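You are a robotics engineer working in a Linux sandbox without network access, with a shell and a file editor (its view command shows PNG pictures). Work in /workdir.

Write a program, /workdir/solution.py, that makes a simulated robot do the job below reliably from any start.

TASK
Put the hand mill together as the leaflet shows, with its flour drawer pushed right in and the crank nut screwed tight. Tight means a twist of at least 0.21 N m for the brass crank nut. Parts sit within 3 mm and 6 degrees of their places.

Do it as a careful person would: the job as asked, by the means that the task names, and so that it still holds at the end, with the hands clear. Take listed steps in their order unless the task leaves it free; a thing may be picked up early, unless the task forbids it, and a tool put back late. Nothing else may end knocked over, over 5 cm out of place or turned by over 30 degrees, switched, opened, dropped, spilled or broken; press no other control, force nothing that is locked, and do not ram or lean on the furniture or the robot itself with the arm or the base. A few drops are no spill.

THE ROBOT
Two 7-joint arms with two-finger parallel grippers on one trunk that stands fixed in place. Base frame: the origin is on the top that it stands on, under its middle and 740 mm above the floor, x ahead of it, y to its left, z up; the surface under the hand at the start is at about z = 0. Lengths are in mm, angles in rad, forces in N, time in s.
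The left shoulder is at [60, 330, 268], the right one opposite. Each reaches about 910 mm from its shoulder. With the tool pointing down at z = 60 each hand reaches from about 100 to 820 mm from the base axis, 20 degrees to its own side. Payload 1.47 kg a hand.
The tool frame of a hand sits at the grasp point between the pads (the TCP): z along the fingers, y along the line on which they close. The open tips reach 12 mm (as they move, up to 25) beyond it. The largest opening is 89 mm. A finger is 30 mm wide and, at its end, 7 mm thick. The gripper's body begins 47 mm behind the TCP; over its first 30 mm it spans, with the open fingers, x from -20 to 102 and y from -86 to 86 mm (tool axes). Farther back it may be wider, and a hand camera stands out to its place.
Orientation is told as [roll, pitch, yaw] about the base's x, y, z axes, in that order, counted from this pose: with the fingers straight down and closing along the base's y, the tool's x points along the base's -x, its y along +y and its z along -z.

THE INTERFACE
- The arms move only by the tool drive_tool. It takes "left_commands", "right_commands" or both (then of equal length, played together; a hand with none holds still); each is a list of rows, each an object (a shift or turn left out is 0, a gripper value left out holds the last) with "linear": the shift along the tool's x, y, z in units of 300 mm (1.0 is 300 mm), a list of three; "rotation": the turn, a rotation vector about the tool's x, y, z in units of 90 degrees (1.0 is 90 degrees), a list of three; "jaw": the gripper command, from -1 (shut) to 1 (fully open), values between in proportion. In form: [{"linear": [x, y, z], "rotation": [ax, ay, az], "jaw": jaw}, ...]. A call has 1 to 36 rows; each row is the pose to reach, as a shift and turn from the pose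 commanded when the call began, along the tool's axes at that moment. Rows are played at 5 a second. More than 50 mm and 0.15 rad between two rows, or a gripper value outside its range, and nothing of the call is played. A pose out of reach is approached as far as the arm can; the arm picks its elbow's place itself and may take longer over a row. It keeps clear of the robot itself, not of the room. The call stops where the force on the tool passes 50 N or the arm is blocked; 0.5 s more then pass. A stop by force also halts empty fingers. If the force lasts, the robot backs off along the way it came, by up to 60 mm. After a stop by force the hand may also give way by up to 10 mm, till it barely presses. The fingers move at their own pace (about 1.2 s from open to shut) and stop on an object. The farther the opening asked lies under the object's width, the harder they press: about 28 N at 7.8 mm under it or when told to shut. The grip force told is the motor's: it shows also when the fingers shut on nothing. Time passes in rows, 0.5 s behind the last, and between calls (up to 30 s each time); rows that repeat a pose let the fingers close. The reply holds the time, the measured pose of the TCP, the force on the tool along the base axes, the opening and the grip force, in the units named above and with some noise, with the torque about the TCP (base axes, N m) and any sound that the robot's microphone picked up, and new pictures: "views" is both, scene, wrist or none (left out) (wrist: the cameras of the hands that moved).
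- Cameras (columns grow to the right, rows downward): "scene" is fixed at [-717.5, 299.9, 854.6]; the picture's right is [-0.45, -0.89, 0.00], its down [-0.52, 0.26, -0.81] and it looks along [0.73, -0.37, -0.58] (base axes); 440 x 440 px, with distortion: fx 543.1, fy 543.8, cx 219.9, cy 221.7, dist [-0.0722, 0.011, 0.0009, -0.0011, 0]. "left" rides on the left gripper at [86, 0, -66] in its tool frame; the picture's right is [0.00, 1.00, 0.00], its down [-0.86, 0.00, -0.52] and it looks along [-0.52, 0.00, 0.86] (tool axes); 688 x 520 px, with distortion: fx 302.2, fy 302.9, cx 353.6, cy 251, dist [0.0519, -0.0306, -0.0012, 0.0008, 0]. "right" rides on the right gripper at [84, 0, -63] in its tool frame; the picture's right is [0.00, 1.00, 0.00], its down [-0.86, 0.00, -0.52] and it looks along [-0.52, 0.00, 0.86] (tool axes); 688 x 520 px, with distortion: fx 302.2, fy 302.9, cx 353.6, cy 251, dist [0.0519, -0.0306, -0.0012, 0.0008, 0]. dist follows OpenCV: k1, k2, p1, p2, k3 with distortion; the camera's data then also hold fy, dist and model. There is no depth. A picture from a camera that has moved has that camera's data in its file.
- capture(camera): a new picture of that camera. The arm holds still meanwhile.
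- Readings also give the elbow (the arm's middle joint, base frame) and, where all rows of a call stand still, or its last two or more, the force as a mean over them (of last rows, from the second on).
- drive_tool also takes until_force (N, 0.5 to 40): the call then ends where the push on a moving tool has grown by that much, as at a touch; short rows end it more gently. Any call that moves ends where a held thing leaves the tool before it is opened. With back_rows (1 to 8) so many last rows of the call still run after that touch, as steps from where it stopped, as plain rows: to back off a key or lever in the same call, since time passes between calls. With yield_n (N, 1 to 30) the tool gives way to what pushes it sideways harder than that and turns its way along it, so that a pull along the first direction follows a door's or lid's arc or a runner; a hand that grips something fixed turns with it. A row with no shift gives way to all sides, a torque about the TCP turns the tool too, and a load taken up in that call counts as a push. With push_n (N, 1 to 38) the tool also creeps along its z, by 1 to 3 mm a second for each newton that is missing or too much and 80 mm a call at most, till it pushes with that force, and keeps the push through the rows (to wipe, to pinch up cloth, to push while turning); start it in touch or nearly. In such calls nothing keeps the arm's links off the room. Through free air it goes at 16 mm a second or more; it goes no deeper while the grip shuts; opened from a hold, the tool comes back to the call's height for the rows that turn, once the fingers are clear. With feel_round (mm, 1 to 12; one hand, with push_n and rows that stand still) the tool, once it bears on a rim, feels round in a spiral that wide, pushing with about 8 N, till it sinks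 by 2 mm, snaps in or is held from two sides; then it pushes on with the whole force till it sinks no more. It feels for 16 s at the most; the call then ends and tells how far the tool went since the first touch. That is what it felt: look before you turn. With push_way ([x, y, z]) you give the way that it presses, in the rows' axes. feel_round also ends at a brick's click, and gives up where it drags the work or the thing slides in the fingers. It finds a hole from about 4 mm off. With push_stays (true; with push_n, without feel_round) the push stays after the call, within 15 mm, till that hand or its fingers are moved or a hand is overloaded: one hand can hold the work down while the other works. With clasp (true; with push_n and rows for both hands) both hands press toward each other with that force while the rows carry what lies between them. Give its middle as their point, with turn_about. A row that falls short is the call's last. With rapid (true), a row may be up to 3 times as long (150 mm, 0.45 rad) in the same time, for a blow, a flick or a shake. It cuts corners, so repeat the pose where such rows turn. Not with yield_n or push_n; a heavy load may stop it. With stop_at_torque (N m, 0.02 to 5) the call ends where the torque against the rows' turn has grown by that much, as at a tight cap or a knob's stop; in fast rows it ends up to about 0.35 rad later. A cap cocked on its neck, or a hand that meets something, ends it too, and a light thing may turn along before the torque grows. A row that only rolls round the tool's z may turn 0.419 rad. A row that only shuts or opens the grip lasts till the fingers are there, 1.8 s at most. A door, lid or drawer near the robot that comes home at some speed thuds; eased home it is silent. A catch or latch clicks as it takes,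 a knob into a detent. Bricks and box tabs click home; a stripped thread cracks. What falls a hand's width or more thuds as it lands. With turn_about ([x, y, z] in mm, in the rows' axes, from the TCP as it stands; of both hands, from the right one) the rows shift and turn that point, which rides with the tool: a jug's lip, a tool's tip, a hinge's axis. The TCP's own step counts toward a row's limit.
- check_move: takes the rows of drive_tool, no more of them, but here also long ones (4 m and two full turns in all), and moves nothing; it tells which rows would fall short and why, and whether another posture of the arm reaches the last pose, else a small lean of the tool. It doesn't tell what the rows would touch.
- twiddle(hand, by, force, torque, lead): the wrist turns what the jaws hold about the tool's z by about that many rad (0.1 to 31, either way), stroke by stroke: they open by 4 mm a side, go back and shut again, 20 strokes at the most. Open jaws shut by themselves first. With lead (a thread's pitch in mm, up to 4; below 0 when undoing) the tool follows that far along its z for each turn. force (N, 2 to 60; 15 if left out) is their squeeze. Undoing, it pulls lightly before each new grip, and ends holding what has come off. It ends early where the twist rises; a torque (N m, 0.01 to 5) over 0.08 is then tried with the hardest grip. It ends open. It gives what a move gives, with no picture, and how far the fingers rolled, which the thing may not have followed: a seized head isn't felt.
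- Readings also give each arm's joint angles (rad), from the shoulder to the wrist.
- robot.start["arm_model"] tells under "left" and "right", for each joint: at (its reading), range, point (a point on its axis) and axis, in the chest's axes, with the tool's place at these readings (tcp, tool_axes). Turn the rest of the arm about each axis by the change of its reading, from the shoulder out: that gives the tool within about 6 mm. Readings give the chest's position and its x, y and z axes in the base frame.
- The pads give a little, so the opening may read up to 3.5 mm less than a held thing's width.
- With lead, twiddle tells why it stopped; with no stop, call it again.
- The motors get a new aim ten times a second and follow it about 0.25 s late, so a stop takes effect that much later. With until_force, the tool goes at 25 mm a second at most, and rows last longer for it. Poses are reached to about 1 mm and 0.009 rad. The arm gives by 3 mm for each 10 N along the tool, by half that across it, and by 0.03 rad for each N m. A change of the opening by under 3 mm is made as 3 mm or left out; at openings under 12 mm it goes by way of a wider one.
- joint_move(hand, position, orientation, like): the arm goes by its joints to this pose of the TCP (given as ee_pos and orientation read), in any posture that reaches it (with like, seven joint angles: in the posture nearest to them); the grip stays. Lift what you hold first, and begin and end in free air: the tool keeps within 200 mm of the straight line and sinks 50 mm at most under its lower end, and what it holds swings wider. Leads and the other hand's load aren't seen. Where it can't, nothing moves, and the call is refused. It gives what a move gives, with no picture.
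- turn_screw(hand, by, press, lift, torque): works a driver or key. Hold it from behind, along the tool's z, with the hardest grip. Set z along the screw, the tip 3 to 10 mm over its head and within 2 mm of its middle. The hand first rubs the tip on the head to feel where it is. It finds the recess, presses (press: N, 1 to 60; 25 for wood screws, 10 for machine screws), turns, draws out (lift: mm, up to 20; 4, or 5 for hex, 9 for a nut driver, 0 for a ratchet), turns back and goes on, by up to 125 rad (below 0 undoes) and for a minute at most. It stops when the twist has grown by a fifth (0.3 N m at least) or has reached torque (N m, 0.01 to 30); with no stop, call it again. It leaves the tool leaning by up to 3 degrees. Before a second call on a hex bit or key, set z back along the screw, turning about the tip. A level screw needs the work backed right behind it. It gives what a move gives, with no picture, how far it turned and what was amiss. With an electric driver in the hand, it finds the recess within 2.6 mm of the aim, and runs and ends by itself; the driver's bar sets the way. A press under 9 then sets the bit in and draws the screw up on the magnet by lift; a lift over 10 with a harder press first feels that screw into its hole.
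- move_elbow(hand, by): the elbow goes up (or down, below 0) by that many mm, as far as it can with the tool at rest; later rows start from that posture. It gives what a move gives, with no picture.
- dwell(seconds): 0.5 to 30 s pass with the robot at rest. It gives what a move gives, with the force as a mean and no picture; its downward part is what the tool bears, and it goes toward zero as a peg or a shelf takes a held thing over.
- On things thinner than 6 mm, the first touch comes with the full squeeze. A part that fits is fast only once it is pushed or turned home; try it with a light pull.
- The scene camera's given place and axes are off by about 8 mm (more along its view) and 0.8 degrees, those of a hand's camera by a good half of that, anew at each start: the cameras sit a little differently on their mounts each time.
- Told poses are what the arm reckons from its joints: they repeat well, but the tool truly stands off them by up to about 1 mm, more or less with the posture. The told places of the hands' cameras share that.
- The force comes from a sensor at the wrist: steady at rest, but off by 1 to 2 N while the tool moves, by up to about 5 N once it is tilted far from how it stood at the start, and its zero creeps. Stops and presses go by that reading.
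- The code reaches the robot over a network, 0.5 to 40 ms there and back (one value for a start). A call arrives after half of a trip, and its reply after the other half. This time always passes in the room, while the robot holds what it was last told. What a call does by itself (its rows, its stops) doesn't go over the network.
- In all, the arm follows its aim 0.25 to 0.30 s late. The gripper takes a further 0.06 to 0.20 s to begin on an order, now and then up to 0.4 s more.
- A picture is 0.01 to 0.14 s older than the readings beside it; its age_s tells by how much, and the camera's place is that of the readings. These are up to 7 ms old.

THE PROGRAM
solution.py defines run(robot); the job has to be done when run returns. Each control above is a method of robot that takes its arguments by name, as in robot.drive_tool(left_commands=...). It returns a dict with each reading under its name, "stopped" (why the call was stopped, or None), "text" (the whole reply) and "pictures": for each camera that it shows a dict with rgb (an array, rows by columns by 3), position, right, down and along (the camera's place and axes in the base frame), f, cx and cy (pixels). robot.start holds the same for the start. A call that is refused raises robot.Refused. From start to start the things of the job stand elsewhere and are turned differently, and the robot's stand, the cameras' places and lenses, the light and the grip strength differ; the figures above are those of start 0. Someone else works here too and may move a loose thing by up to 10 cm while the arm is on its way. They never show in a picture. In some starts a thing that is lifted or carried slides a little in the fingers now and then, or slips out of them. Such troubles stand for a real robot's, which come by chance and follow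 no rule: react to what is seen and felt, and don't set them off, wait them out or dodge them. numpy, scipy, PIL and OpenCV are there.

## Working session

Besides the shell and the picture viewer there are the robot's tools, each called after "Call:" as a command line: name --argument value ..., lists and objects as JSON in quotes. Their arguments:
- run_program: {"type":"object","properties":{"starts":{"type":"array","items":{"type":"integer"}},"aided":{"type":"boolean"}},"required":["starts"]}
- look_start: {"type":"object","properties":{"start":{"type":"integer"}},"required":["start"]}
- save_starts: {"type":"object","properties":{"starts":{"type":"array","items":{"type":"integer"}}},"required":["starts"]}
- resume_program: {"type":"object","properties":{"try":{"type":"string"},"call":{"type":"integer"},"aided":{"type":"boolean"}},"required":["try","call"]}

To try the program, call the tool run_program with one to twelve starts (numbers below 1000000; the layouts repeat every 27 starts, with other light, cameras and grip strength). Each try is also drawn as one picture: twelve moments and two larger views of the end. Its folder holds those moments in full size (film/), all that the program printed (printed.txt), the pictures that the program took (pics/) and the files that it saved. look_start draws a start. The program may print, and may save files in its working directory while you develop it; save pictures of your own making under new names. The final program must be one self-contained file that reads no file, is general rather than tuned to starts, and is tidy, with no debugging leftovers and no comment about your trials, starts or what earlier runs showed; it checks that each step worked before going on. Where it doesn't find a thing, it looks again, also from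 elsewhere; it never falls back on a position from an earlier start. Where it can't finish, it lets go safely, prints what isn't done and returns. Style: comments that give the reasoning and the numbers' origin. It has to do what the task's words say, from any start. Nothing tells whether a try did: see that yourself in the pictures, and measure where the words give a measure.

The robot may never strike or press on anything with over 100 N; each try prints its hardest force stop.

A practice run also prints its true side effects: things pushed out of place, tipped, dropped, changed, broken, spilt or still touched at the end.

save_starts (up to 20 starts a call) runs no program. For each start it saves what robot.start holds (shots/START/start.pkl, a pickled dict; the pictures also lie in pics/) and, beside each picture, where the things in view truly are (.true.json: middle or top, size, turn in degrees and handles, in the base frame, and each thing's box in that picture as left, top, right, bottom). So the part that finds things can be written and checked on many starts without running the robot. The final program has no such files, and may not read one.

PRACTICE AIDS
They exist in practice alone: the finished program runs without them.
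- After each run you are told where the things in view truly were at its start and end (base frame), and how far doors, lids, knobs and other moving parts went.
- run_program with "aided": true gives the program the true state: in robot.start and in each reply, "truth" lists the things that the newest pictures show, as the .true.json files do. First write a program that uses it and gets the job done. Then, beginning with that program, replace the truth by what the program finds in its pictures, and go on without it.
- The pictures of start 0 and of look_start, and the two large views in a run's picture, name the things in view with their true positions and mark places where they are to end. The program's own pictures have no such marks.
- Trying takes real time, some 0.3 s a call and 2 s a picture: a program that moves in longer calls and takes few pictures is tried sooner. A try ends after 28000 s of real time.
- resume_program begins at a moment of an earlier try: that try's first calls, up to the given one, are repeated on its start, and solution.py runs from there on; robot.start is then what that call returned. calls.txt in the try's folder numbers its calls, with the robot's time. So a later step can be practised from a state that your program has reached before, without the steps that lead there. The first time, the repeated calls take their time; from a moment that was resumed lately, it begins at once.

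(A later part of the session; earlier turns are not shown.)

```bash
cd /workdir/dev/src; cat 50_room.py 55_plan.py
```

```text
# ---------------------------------------------------------------------------------------------
# The room: what is where
# ---------------------------------------------------------------------------------------------
LOOKOUT_HEIGHT = 335.0  # the open fingers then pass 58 mm over the tallest thing, the leaflet
LOOKOUT_TURNS = np.radians([-135, -45, 45, 135])  # of the last joint: four pictures all round
LOOKOUTS = [(560, -150), (560, 150), (380, -520), (380, 520), (200, -130), (200, 130)]
FOUND = 0.5  # of a thing that is there, 0.7 to 1 of the marks agree
SURE = 0.7
# Large things first: they tell what they hide, and where nothing else can stand.
SEARCH_ORDER = ["leaflet", "base", "casing", "hopper", "holder", "cover", "drawer", "runner stone",
                "bed stone", "crank", "nut", "shaft"]


def moves(x=0, y=0, z=0, yaw=0, step=1.5, turn=0.03):
    """All moves up to so far either way, on a grid."""
    axes = [each * np.arange(-int(limit / each), int(limit / each) + 1)
            for limit, each in zip((x, y, z, yaw), (step, step, step, turn))]
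    return np.array([upright(*move) for move in product(*axes)])


def searches_for(thing, reach):
    """For a thing on the table that may be reach mm off."""
    if thing.name == "leaflet":
        return [moves(y=reach, yaw=0.13, step=2, turn=0.01), moves(x=150, step=2)]
    if thing.name.endswith("stone") and not thing.rest:
        # Its outline does not tell how its square is turned.
        return [moves(reach, reach, step=reach / 8), moves(yaw=0.8)]
    return [moves(reach, reach, yaw=0.07 * bool(thing.symmetry or thing.rest), step=reach / 8, turn=0.07)]


class Room:
    def __init__(self, robot):
        self.robot = robot
        self.things = mill_things()
        self.arms = [Arm(name, robot, self) for name in ("right", "left")]
        self.last_arm = self.arms[0]
        pictures = robot.start["pictures"]
        self.overview = [arm.view_of(pictures[arm.name]) for arm in self.arms]
        self.scene = View(pictures["scene"], None, np.zeros(6), self.robot_spheres())
        self.been = np.zeros((0, 2))
        self.update_walls()
        # Till the things are found, anything up to the leaflet's height may stand anywhere.
        self.unknown = [block(210, 1200, -900, 900, 0, 263)]

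    def other(self, arm):
        return self.arms[arm is self.arms[0]]

    def robot_spheres(self):
        mast = np.array(beads(0, (0, 0, 25), (0, 0, 85), 60, 2) + beads(0, (-5, 0, 110), (-170, 0, 750), 30, 22))
        parts = [arm.spheres(arm.q, hand_spheres(arm.opening)) for arm in self.arms]
        parts.append((mast[:, 1:4], mast[:, 4]))
        return tuple(np.concatenate(arrays) for arrays in zip(*parts))

    def update_walls(self):
        """The wall stands behind the table, so it lies outside the convex hull of all the table
        that was seen and of the places where the arms were. A line is (nx, ny, d)."""
        self.table = seen_table(self.overview + [self.scene])
        self.table_edges = ConvexHull(self.table).equations
        self.been = np.r_[self.been, self.robot_spheres()[0][:, :2]]
        lines = ConvexHull(np.r_[self.table, self.been]).equations
        self.walls = lines[lines[:, 0] > 0.3]

    def standing(self, without=()):
        return [thing for thing in self.things.values()
                if thing.pose is not None and not thing.held and thing not in without]

    def standing_solids(self, without=()):
        return [solid for thing in self.standing(without) for solid in placed(thing.pose, thing.solids)]

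    def holder_of(self, thing):
        return next((arm for arm in self.arms if arm.load is thing), None)

    def place_of(self, thing):
        return (self.holder_of(thing).tool @ thing.in_hand if thing.held else thing.pose)[:3, 3]

    # --- Measuring ---------------------------------------------------------------------------

    def sighting(self, view, thing):
        others = self.standing_solids([thing])
        for arm in self.arms:
            if arm.load and arm.load is not thing:
                others += placed((view.tool if view.mount is arm.mount else arm.tool) @ arm.load.in_hand, arm.load.solids)
        return Sighting(view, thing, others)

    def sightings(self, views, thing):
        """The thing in the four nearest pictures that show enough of it."""
        views = sorted(views, key=lambda view: np.linalg.norm(view.pose[:3, 3] - self.place_of(thing)))
        sightings = (self.sighting(view, thing) for view in views)
        return list(islice((each for each in sightings if len(each.edges) >= 8), 4))

    def measure(self, views, thing, searches=(), deviations=STANDING, about=None, least=FOUND):
        """Fits a thing to pictures. Tells the share of its marks that agree; if too few do, it
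        tells 0 and the thing stays where it was taken to be.

        searches: lists of moves; from each in turn the best is taken before a fit. These and the
        deviations that the fit may make count in the frame about, given in the thing's axes.
        """
        about = thing.level if about is None else about
        before, play = (thing.pose, thing.in_hand), {thing: play_of(deviations, about)}
        for search in searches:
            sightings, search = self.sightings(views, thing), about @ search @ inverse(about)
            if sightings:
                thing.move(search[sum(each.strength(each.pose @ search) for each in sightings).argmax()])
                fit(sightings, play, (3,))
        share = fit(self.sightings(views, thing), play, (3, 2))
        if share < least:
            thing.pose, thing.in_hand = before
        return share * (share >= least)

    def calibrate(self, rounds):
        """Fits both hands' cameras and all things to the pictures together."""
        things = [thing for thing in self.standing() if thing.name not in ("shaft", "leaflet")]
        fingers = [finger_sighting(views) for views in rounds]
        play = {thing: play_of(STANDING) for thing in things} | {each.thing: RIGID for each in fingers}
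        for reaches in ((10, 7), (5, 4), (3, 2)):
            sightings = [self.sighting(view, thing) for view in self.overview for thing in things]
            fit(sightings + fingers, play, reaches, calibrate=True)
        for thing in things:
            thing.settle()

    # --- Finding -----------------------------------------------------------------------------

    def is_free(self, places):
        """Whether places lie on the table and beside all that is known to stand there."""
        feet = [drum(60, 0, 100, *arm.shoulder[:2]) for arm in self.arms]
        low = [(pose, size) for pose, size in MAST + feet + self.standing_solids() if pose[2, 3] - size[2] < 10]
        on_table = (places[..., :2] @ self.table_edges[:, :2].T + self.table_edges[:, 2]).max(-1) < 20
        return on_table & (Solids(low).distance(places + [0, 0, 1]).min(-1) > 4)

    def chart(self, views, cell):
        return Chart(views, self.table.min(0), self.table.max(0), cell)

    def guesses(self, thing, chart):
        """(score, pose) from a thing's colours. The stones' squares are too small to tell so."""
        looks_round = (thing.name.endswith("stone") or not thing.symmetry) and not tilt_of(thing.level)
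        yaws = np.arange(1 if looks_round else 48 // (1 if thing.rest else thing.symmetry)) * np.pi / 24
        thing.pose = None
        found = chart.guesses(thing, yaws, self.is_free, 10 if thing.name == "leaflet" else 4)
        return [(score, frame @ inverse(thing.level)) for score, frame in found if score > 0.15]

    def locate(self, thing, chart, least, rests):
        """Tries the guesses from a thing's colours against its edges, and keeps the best."""
        options = [(0, None, None)]
        for thing.rest in rests:
            for score, thing.pose in self.guesses(thing, chart):
                share = self.measure(chart.views, thing, searches_for(thing, 3 * chart.cell), least=least)
                options.append((score * share, thing.pose, thing.rest))
        _, thing.pose, thing.rest = max(options, key=first)
        if thing.pose is not None:
            thing.settle()

    def locate_all(self, things, views, least, toppled):
        """Tells which of the things are still missing."""
        fine, coarse = self.chart(views, 4), self.chart(views, 12)
        for thing in sorted(things, key=lambda thing: SEARCH_ORDER.index(thing.name)):
            rests = [None] + RESTS.get(thing.name, []) * toppled
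            self.locate(thing, coarse if thing.name == "leaflet" else fine, least, rests)
        return [thing for thing in things if thing.pose is None]

    def find(self, things, views, near=(), toppled=False):
        """Locates things; till all are found, the hands look from further places."""
        before = {thing: (thing.pose, thing.rest) for thing in things}
        for thing in things:
            thing.pose = None
        things = self.locate_all(things, views, SURE, toppled)
        lookouts = sorted(LOOKOUTS, key=lambda place: cdist([place], near).min() if len(near) else 0)
        for count, place in enumerate(list(near) + lookouts):
            if all(thing.name == "leaflet" for thing in things) and count >= 2 * len(things):
                break  # The leaflet matters only as something in the way.
            arm = min(self.arms, key=lambda arm: (bool(arm.load), np.linalg.norm(arm.shoulder[:2] - place)))
            self.make_way_for(arm)
            if self.go_to_lookout(arm, place):
                views = views + self.look_round(arm)
                things = self.locate_all(things, views, SURE if count < 2 else FOUND, toppled)
        for thing in things:
            thing.pose, thing.rest = before[thing]  # The arms still keep clear of where it was last seen.
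        missing = [thing.name for thing in things if thing.name != "leaflet"]
        if missing:
            raise Trouble("cannot find the " + ", ".join(missing))

    # --- Looking round -----------------------------------------------------------------------

    def go_to_lookout(self, arm, wanted, height=LOOKOUT_HEIGHT):
        """Takes the hand as near to a place over the table as it can turn all round there."""
        clearance = arm.clearance()
        places = np.concatenate([grid_points(np.arange(60, 700, 40.0), np.arange(-600, 601, 40.0), z).reshape(-1, 3)
                                 for z in np.arange(height, max(height + 60, LOOKOUT_HEIGHT + 30), 60)])
        for place in places[np.argsort(np.linalg.norm(places - [*wanted, height], axis=1))[:600]]:
            x, y, _ = place - arm.shoulder
            options = arm.postures(upright(*place, np.arctan2(y, x) + np.pi) @ DOWN)
            if len(options) and arm.strain(options).min() < 1:
                turning = np.tile(options[arm.strain(options).argmin()], (13, 1))
                turning[:, 6] = np.linspace(LOOKOUT_TURNS[0], LOOKOUT_TURNS[-1], 13)
                if clearance.of_postures(turning).min() > TRAVEL_SLACK:
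                    return arm.try_travel(turning[0 if arm.q[6] < 0 else -1])
        return False

    def look_round(self, arm):
        """Pictures from where the hand is, with the last joint turned as far round as there is room."""
        views, clearance = [], arm.clearance()
        for turn in LOOKOUT_TURNS[::1 if arm.q[6] < 0 else -1]:
            goal = np.r_[arm.q[:6], turn]
            if abs(arm.q[6] - turn) < 0.1 or (clearance.of_postures(np.linspace(arm.q, goal, 20)).min() > 5
                                              and arm.leg(arm.q, goal)):
                views.append(arm.look())
        return views or [arm.look()]

    def survey(self):
        for arm in sorted(self.arms, key=lambda arm: -arm.mirror * arm.tool[1, 3]):
            self.go_to_lookout(arm, (320, -230 * arm.mirror))
        rounds = [self.look_round(arm) for arm in self.arms]
        for views in rounds:
            calibrate_by_fingers(views)
            self.overview += views
        self.update_walls()
        for arm in self.arms:
            self.choose_home(arm)
        # The fingers tell little about a camera's tilt; the plainest things, found by colour, do.
        chart = self.chart(self.overview, 5)
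        for name in ("base", "casing", "drawer", "cover", "runner stone", "bed stone", "crank", "nut"):
            self.things[name].pose = max(self.guesses(self.things[name], chart), key=first, default=(0, None))[1]
        self.calibrate(rounds)
        shaft = self.things["shaft"]
        self.find([thing for thing in self.things.values() if thing is not shaft], self.overview)
        self.calibrate(rounds)
        shaft.pose = self.things["holder"].pose @ IN_HOLDER
        self.unknown = []

    def choose_home(self, arm):
        """The arm waits drawn in, high up and turned away from the middle of the table."""
        clearance = arm.clearance()
        for bearing in np.radians([90, 110, 70, 130, 50, 150, 30]) * -arm.mirror:
            place = arm.shoulder + rot_z(bearing) @ [290, 0, LOOKOUT_HEIGHT - arm.shoulder[2]]
            options = arm.postures(upright(*place, bearing + np.pi) @ DOWN)
            arm.home = options[arm.strain(options).argmin()]
            if clearance.of_postures(arm.home[None])[0] > TRAVEL_SLACK:
                return
        arm.home = arm.q

    def make_way_for(self, arm):
        other = self.other(arm)
        if not other.load and not is_near(other.tool, other.tool_at(other.home), 10, 0.1):
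            other.travel(other.home)


def finger_sighting(views):
    """The fingers are the one thing that stays dark in all pictures of a hand's camera."""
    view = copy.copy(views[0])
    view.smooth = np.max([each.smooth for each in views], axis=0)
    view.sight = np.full_like(view.sight, 1e4)
    return Sighting(view, open_fingers())


def calibrate_by_fingers(views):
    """A camera that sits 10 mm off sees the fingers 30 px off, so the fit begins at many places."""
    mount, results = views[0].mount, []
    for shift in product((0, -7, 7), (0, -7, 7), (0, -10, 10, -20, 20)):
        mount[:] = *shift, 0, 0, 0
        fingers = finger_sighting(views)
        share = fit([fingers], {fingers.thing: RIGID}, (25, 12, 6, 3), calibrate=True)
        results.append((share, mount.copy()))
        if share > 0.95:
            break
    mount[:] = max(results, key=first)[1]
    for view in views:
        view.draw_robot()


# ---------------------------------------------------------------------------------------------
# Choosing the hand and the grasp
# ---------------------------------------------------------------------------------------------
TURNS = 16  # how many ways round a round part the hand may take it
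EASY = 3.5  # a plan that costs less keeps both postures well off the joints' ends
FINGER_HALF_WIDTH = 15.0
SIDES, ENDS = (4, 12), (0, 8)  # turns that close the fingers along a part's x, and along its y


class Grip:
    """A way to hold a part."""

    def __init__(self, width, opening, tips, lean, at=(0, 0), turns=range(TURNS)):
        """width: what the fingers close on; opening: theirs as they come; tips: their height over
        the part's foot; lean: the most that the hand may lean; turns: in 16ths of a circle."""
        self.width, self.opening, self.tips = width, opening, tips
        self.lean, self.at, self.turns = lean, at, turns
        self.release = min(opening, width + 9)
        self.level = np.eye(4)  # the frame in which all this counts, in the part's axes

    def tool(self, turn, lean):
        """The tool's pose in the part's axes. Leaning keeps the tips' lower corner at its height."""
        tips = upright(*self.at, self.tips + FINGER_HALF_WIDTH * abs(np.sin(lean)), 2 * np.pi * turn / TURNS)
        return self.level @ tips @ DOWN @ pose_of(turn=rot_y(lean)) @ upright(z=-finger_reach(self.width))

    def leaves_clear(self, thing, lean, turn):
        """Whether the hand keeps off all of the part but what the fingers are meant to hold."""
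        spheres, solids = hand_spheres(self.width), Solids(thing.solids)
        straight, leaning = (solids.distance(carried(self.tool(turn, each), spheres[:, :3])) - spheres[:, 3:]
                             for each in (0, lean))
        finger = spheres[:, 3] < 15
        beside = straight[finger].min(0) > 2.5
        return leaning[~finger].min() > 4 and leaning[finger][:, beside].min(initial=9) > 2.5


class Rest:
    """A way in which a part may lie once it has toppled."""

    def __init__(self, pose, grips):
        self.pose, self.grips = pose, grips
        for grip in grips:
            grip.level = inverse(pose)


RESTS = {}

Plan = namedtuple("Plan", "cost arm grip grasp posture")


def equal_turns(count, level=np.eye(4)):
    return [level @ upright(yaw=2 * np.pi * k / count) @ inverse(level) for k in range(count)]


def way_down(spot):
    return [raised(spot, 45), spot]


def pick_way(thing, grasp):
    """The tool's poses from where it looks at a part down to where it holds it."""
    tool = thing.pose @ grasp
    return [raised(tool, max(110 - tool[2, 3], 60)), tool]


def joint_distance(a, b):
    return np.linalg.norm((a - b) * SWEEP) / 600


class Planner:
    def __init__(self, room):
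        self.room = room
        self.failed = []  # tool poses of grasps that came to nothing

    def clearance(self, arm, opening, **options):
        """For an arm that works while the other one waits."""
        return Clearance(arm, opening, other_q=self.room.other(arm).home, **options)

    def to_place(self, arm, thing, grip, grasp, way):
        """(cost, posture) for taking a held part along a way, or None."""
        clearance = self.clearance(arm, grip.release, load=placed(inverse(grasp), thing.solids),
                                   skip=[thing.name], load_skip=["base", "crank", "holder"][:2 + (thing.name == "shaft")])
        return clearance.best_posture([pose @ grasp for pose in way])

    def carry(self, thing, grips, way, turns, suits=None):
        """The arm and grasp that suit both a part's place and the way it is to go, or None.

        turns: those of the part that are equally good there. suits: a further test of the arm and
        its posture there. The hand leans only as far as it has to.
        """
        best = None
        for lean in np.arange(0, 1.1, 0.2):
            for arm, grip, signed in product(self.room.arms, grips, {lean, -lean}):
                if lean < grip.lean + 0.01:
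                    plans = self.with_grip(arm, thing, grip, signed, way, turns, suits)
                    best = min(plans + [best] * bool(best), default=None, key=first)
            if best and best.cost < EASY:
                break
        return best

    def with_grip(self, arm, thing, grip, lean, way, turns, suits):
        clearance = self.clearance(arm, grip.opening, skip=[thing.name])
        plans, places = [], {}
        for turn in grip.turns:
            grasp = grip.tool(turn, lean)
            pick = grip.leaves_clear(thing, lean, turn) and clearance.best_posture(pick_way(thing, grasp))
            failures = sum(is_near(thing.pose @ grasp, tool, 15, 0.5) for tool in self.failed)
            for k, turned in enumerate(turns if pick else []):
                # With an upright round part, only the hand's own turn matters.
                key = (turn, k) if thing.symmetry == 1 or thing.rest else (turn + k * TURNS // len(turns)) % TURNS
                if key not in places:
                    place = self.to_place(arm, thing, grip, grasp, [pose @ turned for pose in way])
                    places[key] = place if place and (not suits or suits(arm, place[1])) else None
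                if places[key]:
                    cost = pick[0] + places[key][0] + 0.5 * joint_distance(pick[1], places[key][1])
                    plans.append(Plan(cost + 1.5 * abs(lean) + 2 * failures, arm, grip, grasp, pick[1]))
        return plans

    def free_spots(self, thing, keep_off=()):
        """Poses at which a part could stand, with room for the fingers round it: first those that
        are near it and lie well for both arms. keep_off: points to stay 170 mm away from."""
        places = grid_points(np.arange(140, 660, 30.0), np.arange(-560, 561, 30.0), 0).reshape(-1, 3)
        radius = np.linalg.norm(outline_points(thing.solids)[:, :2], axis=1).max()
        gap = Solids(MAST + self.room.standing_solids([thing])).distance(places + [0, 0, 8]).min(1) - radius
        edges = self.room.table_edges
        free = (gap > 22) & ((places[:, :2] @ edges[:, :2].T + edges[:, 2]).max(1) < -radius - 30)
        for point in keep_off:
            free &= np.linalg.norm(places[:, :2] - point[:2], axis=1) > 170
        reach = np.array([np.linalg.norm(places[:, :2] - arm.shoulder[:2], axis=1) for arm in self.room.arms])
        free &= reach.min(0) > 200
        cost = (np.maximum(np.abs(reach - 420) - 130, 0).sum(0) + 2 * np.maximum(50 - gap, 0)
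                + 0.3 * np.linalg.norm(places - self.room.place_of(thing), axis=1))
        spots = []
        for place in places[free][np.argsort(cost[free])]:
            if all(np.linalg.norm(place - spot) > 70 for spot in spots):
                spots.append(place)
        yaws = np.arange(4) * np.pi / 2 + 0.4 if thing.symmetry == 1 else [0.0]
        return [upright(*spot, yaw) for spot in spots[:8] for yaw in yaws]

    def crank_stop(self, helper, axis, other_q):
        """(cost, posture, way, bearing) for a hand to lay its shut fingers into the path of the crank's
        knob, or None. It comes from the side, under the other hand, which turns above the nut."""
        clearance = Clearance(helper, 0, skip=["crank", "nut"], other_q=other_q)
        x, y = helper.shoulder[:2] - axis[:2, 3]
        best = None
        for bearing in np.arctan2(y, x) + np.radians([0, 30, -30, 60, -60, 90, -90]):
            for dip in (0.0, 0.3):
                for roll in (np.pi, np.pi / 2, -np.pi / 2, 0):
                    # The knob passes from 59 to 81 mm out and up to 46 mm over the crank's foot,
                    # the counterweight up to 13 mm.
                    tips = axis @ upright(yaw=bearing) @ pose_of((56, 0, 33), rot_y(-np.pi / 2 - dip) @ rot_z(roll))
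                    way = [tips @ upright(z=-finger_reach(0) - back) for back in (60, 0)]
                    plan = clearance.best_posture(way)
                    if plan and (best is None or plan[0] < best[0]):
                        best = (*plan, way, bearing)
            if best and best[0] < EASY / 2:
                break
        return best
```

```bash
cd /workdir/dev/src; sed -n 1,340p 60_job.py
```

```text
# ---------------------------------------------------------------------------------------------
# The job
# ---------------------------------------------------------------------------------------------
TOUCH = 5.0  # N: well over the sensor's error in motion, well under the 14 N at which parts slide
CREEP = 1.2  # mm a row; a stop then comes 1.5 mm late, which is 5 N more
SEATED = 3.0  # a part that catches on a rim stays 7 mm high at least
PITCH = 1.25  # of the nut's thread
NUT_DOWN = 239.5  # the height of its foot on the crank's hub
# Between the pads a part may slide and nod, but hardly move across them or turn otherwise.
IN_FINGERS = [2.5, 0.3, 5.0, 0.004, 0.06, 0.015]
PERCHED = [3, 3, 3, 0.05, 0.05, 0.05]  # for a part that rests on the mill, but is not home


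class Step:
    """A part that is lowered onto the mill's axis."""

    def __init__(self, name, grips, host, seat, entry, seats=TURNS, square=-np.inf):
        """host: the part that centres it. seat: its foot's height when home; entry: the height at
        which it may first touch. seats: how many turns of it fit. square: how deep a square goes
        into its socket."""
        self.name, self.grips, self.host = name, grips, host
        self.seat, self.entry, self.turns, self.square = seat, entry, equal_turns(seats), square

    def way(self, host):
        """The part's poses in the base's axes, from where it hovers to where it is let go."""
        return [host @ upright(z=z) for z in (max(self.entry + 18, self.seat + 45), self.seat)]

    def is_on(self, pose):
        """Whether the part, at this pose in the base's axes, is on its seat. The crank rocks on its
        square by 5 degrees till the nut is down; the nut is on anywhere along its thread."""
        low = NUT_DOWN if self.name == "nut" else self.seat
        return (np.hypot(*pose[:2, 3]) < 6 and low - 4.5 < pose[2, 3] < self.seat + 4.5
                and pose[2, 2] > np.cos(0.15))


class DrawerStep(Step):
    HOME = upright(0, -70.2, 15)

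    def way(self, host):
        """It is set on the apron, 3 mm short of the slot, and taken in as far as the fingers allow."""
        return [upright(0, -143, 65), upright(0, -143, self.seat), upright(0, -120, self.seat)]

    def is_on(self, pose):
        return is_near(pose, upright(0, np.clip(pose[1, 3], -134, -70), self.seat), 4.5, 0.1)


STEPS = [
    DrawerStep("drawer", [Grip(56, 70, 8, 0.4, (0, y), SIDES) for y in (19, 29)], "base", 15, 15, 1),
    Step("bed stone", [Grip(58, 74, 10, 0.4)], "base", 62, 98, 4, 22),
    Step("runner stone", [Grip(58, 74, 3, 0.6)], "base", 86, 98),
    Step("casing", [Grip(84, OPEN, 32, 0.4)], "base", 62, 126),
    Step("cover", [Grip(54, 70, 16, 0.2)], "casing", 121, 128),
    Step("hopper", [Grip(22.4, 32, 38, 0.4)], "cover", 134, 148),
    Step("shaft", [Grip(14.2, 34, 100, 0.6)], "runner stone", 110, 194, 4, 16),
    Step("crank", [Grip(25, 40, 1.5, 0.2, turns=ENDS)], "shaft", 228, 254, 4, 11),
    Step("nut", [Grip(29.5, 44, 3, 0.0)], "shaft", 247, 254)]
ON_NUT = STEPS[-1].grips[0]

# Further grips, good enough for moving a part on the table.
SPARE_GRIPS = {
    "drawer": [Grip(4, 26, 10, 0.4, (x, 36), SIDES) for x in (26, -26)] + [Grip(4, 26, 10, 0.4, (0, 68), ENDS)],
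    "cover": [Grip(84, OPEN, 2, 0.6)],
    "crank": [Grip(22, 40, 16, 0.6, (70, 0)), Grip(35, 50, 1.5, 0.6, (-55, 0), ENDS)],
    "nut": [Grip(29.5, 44, 2, 0.6)]}


def turning(posture):
    """The postures of an arm whose hand turns all round."""
    postures = np.tile(posture, (13, 1))
    postures[:, 6] = np.linspace(-3, 3, 13)
    return postures


def turns_on_table(thing):
    return equal_turns(1 if thing.symmetry == 1 else TURNS)


class Job:
    def __init__(self, robot):
        self.room = Room(robot)
        self.planner = Planner(self.room)
        self.things = self.room.things
        self.mill = self.things["base"]  # it takes in each part that is home
        self.shaft = self.things["shaft"]
        self.fitted = {"base": np.eye(4)}  # the poses of those parts' tops, in the base's axes
        self.over_nut = None  # the posture from which the nut is worked

    # --- Planning ----------------------------------------------------------------------------

    def way_in(self, step):
        """The host tells where the mill's axis lies for a part, and how its square is turned."""
        top = self.fitted[step.host]
        return [self.mill.pose @ pose for pose in step.way(upright(*top[:2, 3], 0, yaw_of(top)))]

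    def plan(self, step):
        thing = self.things[step.name]
        suits = self.can_screw if step.name == "nut" else None
        return self.planner.carry(thing, (thing.rest or step).grips, self.way_in(step), step.turns, suits)

    def plan_move(self, step, spot):
        thing = self.things[step.name]
        grips = thing.rest.grips if thing.rest else step.grips + SPARE_GRIPS.get(step.name, [])
        return self.planner.carry(thing, grips, way_down(spot), turns_on_table(thing))

    def plan_if(self, step, poses):
        """The plan there would be if things stood at these poses, or (None) nowhere."""
        before = {thing: thing.pose for thing in poses}
        for thing, pose in poses.items():
            thing.pose = pose
        plan = self.plan(step)
        for thing, pose in before.items():
            thing.pose = pose
        return plan

    def prepare(self, step, now):
        """Where the step has no easy plan now: (part, plan, spot) for moving one part on the table
        so that it gets one, or None. That part is a neighbour in the way, or the step's own."""
        thing = self.things[step.name]
        limit = now.cost - 1.5 if now else np.inf
        ends = [thing.pose[:3, 3], self.way_in(step)[1][:3, 3]]
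        near = [each for each in STEPS[STEPS.index(step) + 1:] if each.name != "shaft"
                and cdist([self.things[each.name].pose[:3, 3]], ends).min() < 170]
        gone = {self.things[each.name]: None for each in near}

        def helps(poses):
            plan = self.plan_if(step, poses)
            return plan and plan.cost < limit

        if near and helps(gone):
            # Those that may stay are put back one by one; one of the rest is moved.
            for each in near:
                other = self.things[each.name]
                if helps({key: None for key in gone if key is not other}):
                    del gone[other]
                    continue
                for spot in self.planner.free_spots(other, ends):
                    plan = self.plan_move(each, spot)
                    if plan:
                        return other, plan, spot
        for spot in self.planner.free_spots(thing, ends[1:] * (step.name == "drawer")) * (step.name != "shaft"):
            plan = helps({thing: spot}) and self.plan_move(step, spot)
            if plan:
                return thing, plan, spot
        return None

    def can_screw(self, arm, posture):
        options = arm.postures(raised(arm.tool_at(posture), -50))
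        clearance = self.planner.clearance(arm, 40, skip=["nut", "crank"])
        return len(options) and clearance.of_postures(turning(options[cdist([posture], options).argmin()])).min() > 0

    # --- Taking and putting down -------------------------------------------------------------

    def measure_held(self, arm, view):
        """Parts slide in the fingers, so the pose in the hand is measured before it matters."""
        thing = arm.load
        pads = inverse(thing.in_hand) @ upright(z=finger_reach(arm.hold.width) - 6)
        slides = np.array([pose_of(-slide * thing.in_hand[:3, 2] * [1, 0, 1]) for slide in np.arange(-5, 20, 0.5)])
        if thing is self.shaft:
            # It shows only its top, which tells nothing about a nod.
            self.room.measure([view], thing, [slides], [0.5, 0.3, 5, 0.003, 0.003, 0.003], pads)
        elif not self.room.measure([view], thing, [slides], IN_FINGERS, pads):
            shifts = product(range(-12, 13, 2), range(-6, 21, 2), np.arange(-0.4, 0.41, 0.08))
            wide = np.array([pose_of((x, 0, z), rot_y(nod)) for x, z, nod in shifts])
            self.room.measure([view], thing, [wide], IN_FINGERS, pads, SURE)

    def measure_standing(self, views, thing):
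        """Measures a thing where it is taken to be, or tells that it is not there."""
        searches = searches_for(thing, 8)
        if not self.room.measure(views, thing, searches, STANDING if thing.on_table else PERCHED):
            raise Trouble(f"the {thing.name} is not where it was", thing)

    def is_in_holder(self, thing):
        return thing is self.shaft and is_near(thing.pose, self.things["holder"].pose @ IN_HOLDER, 5, np.inf)

    def measure_loose(self, view, thing):
        if self.is_in_holder(thing):
            # The shaft is a poor mark for the camera, but its holder is a good one.
            holder = self.things["holder"]
            own = inverse(holder.pose) @ thing.pose
            self.measure_standing([view], holder)
            holder.settle()
            thing.pose = holder.pose @ own
            if not self.room.measure([view], thing, [moves(3, 3, step=1)], [2, 2, 0.3, 1e-4, 1e-4, 1e-4]):
                raise Trouble("the shaft is not in its holder", thing)
            thing.pose = holder.pose @ own
        else:
            self.measure_standing([view], thing)
            if thing.on_table:
                thing.settle()

    def pick(self, thing, plan):
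        """Tells whether the part was taken; it is left if it stands otherwise than was planned for."""
        arm, grip, planned = plan.arm, plan.grip, thing.pose
        arm.hold = grip
        self.planner.failed.append(planned @ plan.grasp)
        self.room.make_way_for(arm)
        arm.grip(grip.opening)
        arm.travel(plan.posture)
        self.measure_loose(arm.look(), thing)
        if not is_near(thing.pose, planned, 8, 0.15):
            self.planner.failed.pop()
            return False
        above, tool = pick_way(thing, plan.grasp)
        arm.go(above)
        if not arm.straight(tool, 4, until_force=TOUCH):
            raise Trouble(f"the fingers met something on their way down to the {thing.name}", thing)
        arm.grip(0)
        if abs(arm.opening - grip.width) > 3.5:
            arm.grip(grip.opening)
            raise Trouble(f"the fingers did not close on the {thing.name}", thing)
        # Closing centres the part between the pads.
        off = (inverse(arm.tool) @ tool)[:3, 3] * [1, 0, 1]
        thing.in_hand, thing.rest, arm.load = pose_of(off) @ inverse(plan.grasp), None, thing
        arm.go(above, 8)
        self.measure_held(arm, arm.look())
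        return True

    def bring(self, arm, way, turns):
        """Takes the held part to the beginning of a way; tells how it is turned for that."""
        thing, options = arm.load, []
        for turned in turns:
            plan = self.planner.to_place(arm, thing, arm.hold, inverse(thing.in_hand), [pose @ turned for pose in way])
            if plan:
                options.append((plan[0] + 0.5 * joint_distance(arm.q, plan[1]), plan[1], turned))
        for _, posture, turned in sorted(options, key=first):
            if (thing.name != "nut" or way[0][2, 3] < 100 or self.can_screw(arm, posture)) and arm.try_travel(posture):
                return turned
        return None

    def let_go(self, arm, rise):
        arm.unload()
        arm.grip(arm.hold.release)
        arm.go(raised(arm.aim, rise), 12)

    def put_down(self, arm, spots):
        """Stands the held part on the first of the spots that it can be brought to."""
        thing = arm.load
        for spot in spots:
            turned = self.bring(arm, way_down(spot), turns_on_table(thing))
            if turned is None:
                continue
            self.measure_held(arm, arm.look())
            tool = spot @ turned @ inverse(thing.in_hand)
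            arm.go(raised(tool, 45))
            if arm.straight(raised(tool, 10), 4, until_force=TOUCH):
                arm.straight(raised(tool, -6), CREEP, until_force=TOUCH)
                self.let_go(arm, 45)
                thing.settle()
                return
            arm.go(raised(tool, 45), 8)
        raise Trouble(f"there is no place to put the {thing.name} down")

    # --- Fitting -----------------------------------------------------------------------------

    def take_in(self, thing):
        self.fitted[thing.name] = inverse(self.mill.pose) @ thing.pose @ upright(z=thing.height)
        self.mill.take_in(self.things.pop(thing.name))

    def measure_mill(self, view):
        self.measure_standing([view], self.mill)

    def measure_stud(self, view):
        """The shaft stands loose in its bush, so its threaded top is measured for itself."""
        shaft = self.shaft
        shaft.pose = self.mill.pose @ self.fitted["shaft"] @ upright(z=-shaft.height)
        if not self.room.measure([view], shaft, [moves(4, 4, step=1)], [3, 3, 0.3, 1e-4, 1e-4, 1e-4]):
            return False
        self.fitted["shaft"] = inverse(self.mill.pose) @ shaft.pose @ upright(z=shaft.height)
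        return True

    def bring_to_mill(self, arm, step):
        turned = self.bring(arm, self.way_in(step), step.turns)
        if turned is None:
            raise Trouble(f"there is no free way for the {step.name}")
        return turned

    def take_aim(self, arm, step, turned):
        """Measures the part and its place in one picture; gives the tool's way from there."""
        above = arm.aim
        for aside in (25, -25, 35) if step.name == "crank" else (0, 20, -20):
            # The crank's own bar hides the shaft from a camera straight over it.
            if aside:
                arm.go(above @ upright(y=aside))
            view = arm.look()
            self.measure_held(arm, view)
            self.measure_mill(view)
            if step.host != "shaft" or self.measure_stud(view):
                break
        return [pose @ turned @ inverse(arm.load.in_hand) for pose in self.way_in(step)]

    def lower(self, arm, step):
        """Lowers the part till it touches; tells by how much it then stays over its seat."""
        def short():
            return (arm.tool @ arm.load.in_hand)[2, 3] - self.mill.pose[2, 3] - step.seat

        arm.straight(raised(arm.aim, -short() - 4), CREEP, until_force=TOUCH)
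        self.measure_held(arm, arm.look())
        print(step.name, "short", round(short(), 1), arm.force)
        return short()

    def coax(self, arm, step, short):
        """Helps on a part that has stopped short of its seat."""
        push = {"push_way": (arm.aim[:3, :3].T @ [0, 0, -1]).tolist()}
        if short > step.entry - step.seat - 2:
            # It stands on the rim.
            arm.play([arm.aim] * 4, push_n=9, feel_round=4, **push)
        elif abs(short - step.square) < 3:
            # Its square is turned off the socket.
            axis = upright(*(arm.aim @ arm.load.in_hand)[:3, 3])
            angles = 0.12 * np.sin(np.linspace(0, 2 * np.pi, 17)[1:])
            arm.play([axis @ upright(yaw=angle) @ inverse(axis) @ arm.aim for angle in angles], push_n=5, **push)
        else:
            # It rubs on one side of a close fit.
            arm.play([arm.aim] * 10, push_n=8, yield_n=2, **push)

    def lower_home(self, arm, step):
        """Brings the held part to its seat; where it catches, lifts it and takes aim anew."""
        turned = self.bring_to_mill(arm, step)
        for attempt in range(4):
            above, home = self.take_aim(arm, step, turned)
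            arm.go(raised(home, step.entry - step.seat + 4), 8)
            # On the rim, a second look comes before feeling round.
            last, short = np.inf if attempt else step.entry - step.seat, self.lower(arm, step)
            while SEATED < short < last - 2:
                self.coax(arm, step, short)
                last, short = short, self.lower(arm, step)
            if short <= SEATED:
                return
            arm.go(raised(arm.aim, above[2, 3] - arm.aim[2, 3]), 6)
        raise Trouble(f"the {step.name} does not go in")

    def fit_part(self, arm, step):
        thing = arm.load
        self.lower_home(arm, step)
        if step.name == "nut":
            arm.unload()
            self.spin_nut(arm, step.seat - NUT_DOWN)
            return
```

```bash
cd /workdir/dev/src; sed -n 341,700p 60_job.py
```

```text
        self.let_go(arm, step.way(np.eye(4))[0][2, 3] - step.seat)
        view = arm.look()
        self.measure_mill(view)
        thing.pose = upright(*thing.pose[:2, 3], self.mill.pose[2, 3] + step.seat, yaw_of(thing.pose))
        rocks = 0.06 if step.name == "crank" else 1e-3
        deviations = [2, 2, 0.3 if thing is self.shaft else 3, rocks, rocks, 0.1]
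        if not self.room.measure([view], thing, [moves(3, 3, step=1)], deviations):
            raise Trouble(f"the {step.name} is not seen on its seat", thing)
        print(step.name, "sits", six_of(inverse(self.mill.pose) @ thing.pose))

    def fit_drawer(self, arm, step):
        above, on_apron, inside = self.take_aim(arm, step, self.bring_to_mill(arm, step))
        arm.go(above)
        arm.go(raised(on_apron, 6), 8)
        arm.straight(raised(on_apron, -3), 0.8, until_force=3)
        height = arm.tool[2, 3] + 0.7 - on_apron[2, 3]
        print("apron", height)
        arm.go(raised(on_apron, height))
        if not arm.straight(raised(inside, height), CREEP, until_force=TOUCH):
            arm.go(raised(on_apron, height), 4)
            raise Trouble("the drawer caught on its slot")
        self.let_go(arm, 60)

    def go_to_push(self, drawer):
        """Tells the arm and its way: the fingers' edges push on the drawer's front, beside its knob."""
        start = (inverse(self.mill.pose) @ drawer.pose)[1, 3]
        options = []
        for arm, lean, turn in product(self.room.arms, (0, 0.2, -0.2, 0.4, -0.4), SIDES):
            tool = Grip(36, 36, 16, lean).tool(turn, lean)
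            # The front is 8 mm thick and 39 mm high.
            edges = carried(tool, grid_points(np.array([-1, 1]) * FINGER_HALF_WIDTH, np.zeros(1), 0).reshape(-1, 3))
            edges = edges + (finger_reach(36) - np.arange(40))[:, None, None] * tool[:3, 2]
            ahead = edges[edges[..., 2] < 38, 1].max() + 8
            way = [self.mill.pose @ upright(0, y - ahead, z) @ tool
                   for y, z in ((start - 6, 70), (start - 6, 15), (DrawerStep.HOME[1, 3] - 3, 15))]
            plan = self.planner.clearance(arm, 36, skip=["drawer"]).best_posture(way)
            if plan:
                options.append((plan[0] + 3 * abs(lean) + 0.5 * joint_distance(arm.q, plan[1]), arm, plan[1], way))
        for _, arm, posture, way in sorted(options, key=first):
            self.room.make_way_for(arm)
            arm.grip(36)
            if arm.try_travel(posture):
                return arm, way
        raise Trouble("no hand can push the drawer")

    def push_drawer(self, drawer):
        arm, way = self.go_to_push(drawer)
        before = self.mill.pose
        self.measure_mill(arm.look())
        way = [self.mill.pose @ inverse(before) @ pose for pose in way]
        arm.go(way[0])
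        if not arm.straight(way[1], 4, until_force=TOUCH):
            raise Trouble("the fingers met something in front of the drawer", drawer)
        inward = self.mill.pose[:3, 1]
        arm.straight(pose_of(10 * inward) @ way[2], CREEP, until_force=TOUCH)
        beyond = (arm.tool - way[2])[:3, 3] @ inward - 3
        print("pushed", beyond)
        arm.go(pose_of(-6 * inward) @ arm.aim)
        arm.go(raised(arm.aim, 55))
        view = arm.look()
        self.measure_mill(view)
        home = self.mill.pose @ DrawerStep.HOME
        drawer.pose = home @ upright(y=min(beyond, 0))
        seen = self.room.measure([view], drawer, deviations=[1, 3, 1, 0.005, 0.005, 0.01])
        print("drawer sits", six_of(inverse(self.mill.pose) @ drawer.pose))
        if not (-2 < beyond < 4 or (seen and apart(drawer.pose, home) < 1.5)):
            raise Trouble("the drawer is not right in", None if seen else drawer)
        drawer.pose = home

    # --- The nut -----------------------------------------------------------------------------

    def look_at_nut(self, arm, wrist):
        """Measures nut and crank from above, with the last joint at this angle. Tells how far
        the nut stands over its seat."""
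        nut, crank = self.things["nut"], self.things["crank"]
        for other_angle in (0, 1.5, -1.5):
            arm.travel(np.r_[self.over_nut[:6], np.clip(wrist + other_angle, -2.9, 2.9)])
            view = arm.look()
            self.measure_mill(view)
            # The crank may have turned along to anywhere, so it hides nothing as yet.
            crank.pose, yaw = None, yaw_of(crank.pose)
            found = self.room.measure([view], nut, [moves(z=9, step=0.5)], [3, 3, 3, 0.01, 0.01, 1e-3])
            crank.pose = upright(*nut.pose[:2, 3], self.mill.pose[2, 3] + 228, yaw)
            if found and self.find_crank_turn(view):
                if other_angle:
                    arm.travel(np.r_[self.over_nut[:6], wrist])
                return nut.pose[2, 3] - self.mill.pose[2, 3] - NUT_DOWN
        raise Trouble("the nut and the crank cannot be made out", nut)

    def find_crank_turn(self, view):
        crank = self.things["crank"]
        before, options = crank.pose, []
        for turned in equal_turns(12):
            crank.pose = before @ turned
            sighting, poses = self.room.sighting(view, crank), crank.pose @ moves(yaw=0.27, turn=0.0175)
            if len(sighting.edges):
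                options += zip(sighting.strength(poses) / len(sighting.edges) ** 0.5, poses)
        crank.pose = max(options, key=first, default=(0, before))[1]
        return self.room.measure([view], crank, deviations=[1, 1, 1, 0.04, 0.04, 0.1])

    def on_nut(self, arm):
        """Lowers the open fingers round the nut."""
        x, y, z = self.things["nut"].pose[:3, 3]
        tool = upright(x, y, z, yaw_of(arm.aim @ DOWN)) @ ON_NUT.tool(0, 0)
        arm.go(raised(tool, 22), 10)
        if not arm.straight(tool, 3, until_force=TOUCH):
            raise Trouble("the fingers met something beside the nut")

    def off_nut(self, arm):
        arm.grip(ON_NUT.opening)
        arm.go(raised(arm.aim, 45), 12)

    def spin_nut(self, arm, to_go):
        """Once the nut is down, it only takes the crank round with it, which does no harm."""
        angle = 2 * np.pi * (to_go / PITCH + 0.7)
        for _ in range(4):
            reply = arm.call("twiddle", arm.aim, hand=arm.name, by=min(angle, 31), torque=0.15, lead=PITCH)
            arm.aim = arm.tool
            angle -= reply["fingers rolled"]
            if reply["stopped"] or angle < 1:
                break
        self.things["nut"].pose = upright(*arm.tool[:2, 3], self.mill.pose[2, 3] + NUT_DOWN)
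        self.off_nut(arm)

    def turn_nut(self, arm, by, per_row, torque):
        """One clockwise stroke; tells whether the twist rose to the torque."""
        self.on_nut(arm)
        arm.grip(0)
        if abs(arm.opening - ON_NUT.width) > 3.5:
            raise Trouble("the fingers did not close on the nut")
        angles = np.linspace(0, by, int(by / per_row) + 2)[1:]
        reply = arm.play([arm.aim @ upright(yaw=angle) for angle in angles], stop_at_torque=torque)
        self.off_nut(arm)
        return "torque" in (reply["stopped"] or "")

    def run_nut_down(self, arm):
        for _ in range(4):
            to_go = self.look_at_nut(arm, 0)
            print("to go", to_go)
            if to_go < 1.5:
                return
            self.on_nut(arm)
            self.spin_nut(arm, to_go)
        raise Trouble("the nut does not run down its thread")

    def turn_crank_to(self, arm, yaw, within):
        """By the nut, and clockwise only, which cannot loosen it."""
        for _ in range(6):
            by = (yaw_of(self.things["crank"].pose) - yaw + within) % (2 * np.pi) - within
            print("crank to turn", by)
            if by < within:
                return
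            by = min(by - 0.01, 3.3)
            self.look_at_nut(arm, -by / 2)
            self.turn_nut(arm, by, 0.12, 0.2)
            self.look_at_nut(arm, by / 2)
        raise Trouble("the crank does not turn")

    def tighten(self, arm, stop):
        """Crank, shaft and runner turn at 0.07 N m, so the other hand has to stop the crank."""
        helper = self.room.other(arm)
        _, posture, way, bearing = stop
        self.turn_crank_to(arm, bearing + 0.75, 0.2)
        helper.grip(0)
        helper.travel(posture)
        try:
            helper.go(way[1], 8)
            for torque in (0.3, 0.3, 0.3, 0.24, 0.24):
                # The stop pushes the crank sideways; the pads take that best when they face that way.
                facing = arm.q[6] + yaw_of(arm.tool @ DOWN) - bearing - 0.4
                self.look_at_nut(arm, wrap(facing + 0.5, np.pi) - 0.5)
                if self.turn_nut(arm, 1.2, 0.035, torque):
                    return
            raise Trouble("the nut is down, but could not be tightened")
        finally:
            helper.go(way[0], 12)
            helper.travel(helper.home)
            self.room.last_arm = arm

    def plan_screwing(self):
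        """(arm, its posture over the nut, the other hand's plan for stopping the crank)"""
        axis, options = upright(*self.things["crank"].pose[:3, 3]), []
        for arm in self.room.arms:
            x, y, _ = axis[:3, 3] - arm.shoulder
            tool = axis @ upright(z=57, yaw=np.arctan2(y, x) + np.pi) @ ON_NUT.tool(0, 0)
            postures = arm.postures(tool)
            cost = arm.strain(postures) + [0.5 * joint_distance(np.r_[arm.q[:6], q[6]], q) for q in postures]
            for k in np.argsort(cost)[:60:4]:
                stop = self.can_screw(arm, postures[k]) and self.planner.crank_stop(self.room.other(arm), axis, turning(postures[k]))
                if stop:
                    options.append((cost[k] + stop[0], arm, postures[k], stop))
                    break
        if not options:
            raise Trouble("the hands cannot both get at the crank")
        return min(options, key=first)[1:]

    def finish_nut(self):
        arm, self.over_nut, stop = self.plan_screwing()
        self.room.make_way_for(arm)
        arm.hold = ON_NUT
        arm.grip(ON_NUT.opening)
        self.run_nut_down(arm)
        self.tighten(arm, stop)
        self.look_at_nut(arm, arm.q[6])
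        self.turn_crank_to(arm, yaw_of(self.mill.pose), 0.05)

    # --- When things go wrong ----------------------------------------------------------------

    def find_perched(self, thing, step, views):
        """Looks for a part over its seat, and straight under where it was last known to be."""
        last, options = thing.pose, [(0, None)]
        perches = [last] + [self.way_in(step)[-1]] * (thing.name == step.name)
        perches += [self.things["holder"].pose @ IN_HOLDER] * (thing is self.shaft)
        for perch in perches:
            for z in np.arange(perch[2, 3] - 10 if perch is last else perch[2, 3], max(last[2, 3], perch[2, 3]) + 10, 10):
                thing.rest, thing.pose = None, upright(*perch[:2, 3], z, yaw_of(last))
                searches = [moves(4, 4, 6, step=2)] + [moves(yaw=0.8)] * bool(thing.symmetry)
                share = z > 5 and self.room.measure(views, thing, searches, PERCHED, least=0.6)
                options.append((share, thing.pose))
        share, pose = max(options, key=first)
        thing.pose = pose if share else last
        return share and not thing.on_table

    def recover(self, step, trouble):
        """Backs off, and finds out anew where everything near the hand is."""
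        room, arm, lost = self.room, self.room.last_arm, trouble.lost
        if not arm.load and arm.hold:
            arm.grip(max(arm.opening, arm.hold.release))
        arm.rise(150)
        views = room.look_round(arm)
        near = [lost.pose[:2, 3]] if lost else []
        # What rests on the mill or in the holder goes where that goes.
        riders = [thing for thing in room.standing() if not thing.on_table]
        hosts = [self.things["holder"] if self.is_in_holder(thing) else self.mill for thing in riders]
        places = [inverse(host.pose) @ thing.pose for thing, host in zip(riders, hosts)]
        missing = [thing for thing in room.standing(riders)
                   if thing is lost or (apart(thing.pose, arm.tool) < 400 and room.sightings(views, thing)
                                        and not room.measure(views, thing, searches_for(thing, 8)))]
        if lost in riders and not self.find_perched(lost, step, views):
            missing.append(lost)
        room.find(missing, views, near, toppled=True)
        for thing, host, place in zip(riders, hosts, places):
            if thing is not lost:
                thing.pose = host.pose @ place
        if arm.load and lost is not self.mill and arm.load is not self.shaft:
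            # Another grasp may do better.
            self.put_down(arm, self.planner.free_spots(arm.load))

    def give_up(self, left, trouble):
        print(f"Not done: {', '.join(step.name for step in left)} ({trouble}).")
        for arm in self.room.arms:
            try:
                if arm.load:
                    spots = self.planner.free_spots(arm.load)
                    self.put_down(arm, [self.things["holder"].pose @ IN_HOLDER] if arm.load is self.shaft else spots)
                arm.rise(150)
            except Trouble as further:
                print(f"Also, {further}.")

    # --- The whole ---------------------------------------------------------------------------

    def fetch(self, step):
        """Gets the step's part into a hand, or does something else that is needed for that."""
        thing = self.things[step.name]
        for arm in self.room.arms:
            if arm.load:
                self.put_down(arm, self.planner.free_spots(arm.load))
        plan = self.plan(step)
        move = (not plan or plan.cost > 2 * EASY) and self.prepare(step, plan)
        print("plan", step.name, plan and (round(plan.cost, 1), plan.arm.name, round(tilt_of(plan.grasp), 2), plan.posture), move and move[0].name)
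        if move:
            moved, plan, spot = move
            if self.pick(moved, plan):
                self.put_down(plan.arm, [spot] + self.planner.free_spots(moved))
        elif plan:
            self.pick(thing, plan)
        else:
            raise Trouble(f"no hand can get at the {step.name}")

    def advance(self, step):
        """Does what comes next for a step; tells whether the step is then done."""
        thing = self.things[step.name]
        if thing.held:
            (self.fit_drawer if step.name == "drawer" else self.fit_part)(self.room.holder_of(thing), step)
        elif not step.is_on(inverse(self.mill.pose) @ thing.pose):
            self.fetch(step)
        else:
            if step.name == "drawer":
                self.push_drawer(thing)
            elif step.name == "nut":
                self.finish_nut()
            if step.name not in ("crank", "nut"):
                self.take_in(thing)
            return True
        return False

    def persist(self, step):
        """A step takes three rounds if all goes well."""
        troubles = []
        self.planner.failed.clear()
        for _ in range(30):
            try:
                if self.advance(step):
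                    return
            except Trouble as trouble:
                print("TROUBLE", step.name, trouble)
                troubles.append(str(trouble))
                if troubles.count(str(trouble)) > 4:
                    raise
                self.recover(step, trouble)
        raise Trouble(f"there was no getting on with the {step.name}")

    def run(self):
        left = list(STEPS)
        try:
            self.room.survey()
            while left:
                self.persist(left[0])
                left.pop(0)
        except Trouble as trouble:
            self.give_up(left, trouble)
        for arm in self.room.arms:
            arm.try_travel(arm.home)


def run(robot):
    Job(robot).run()
```

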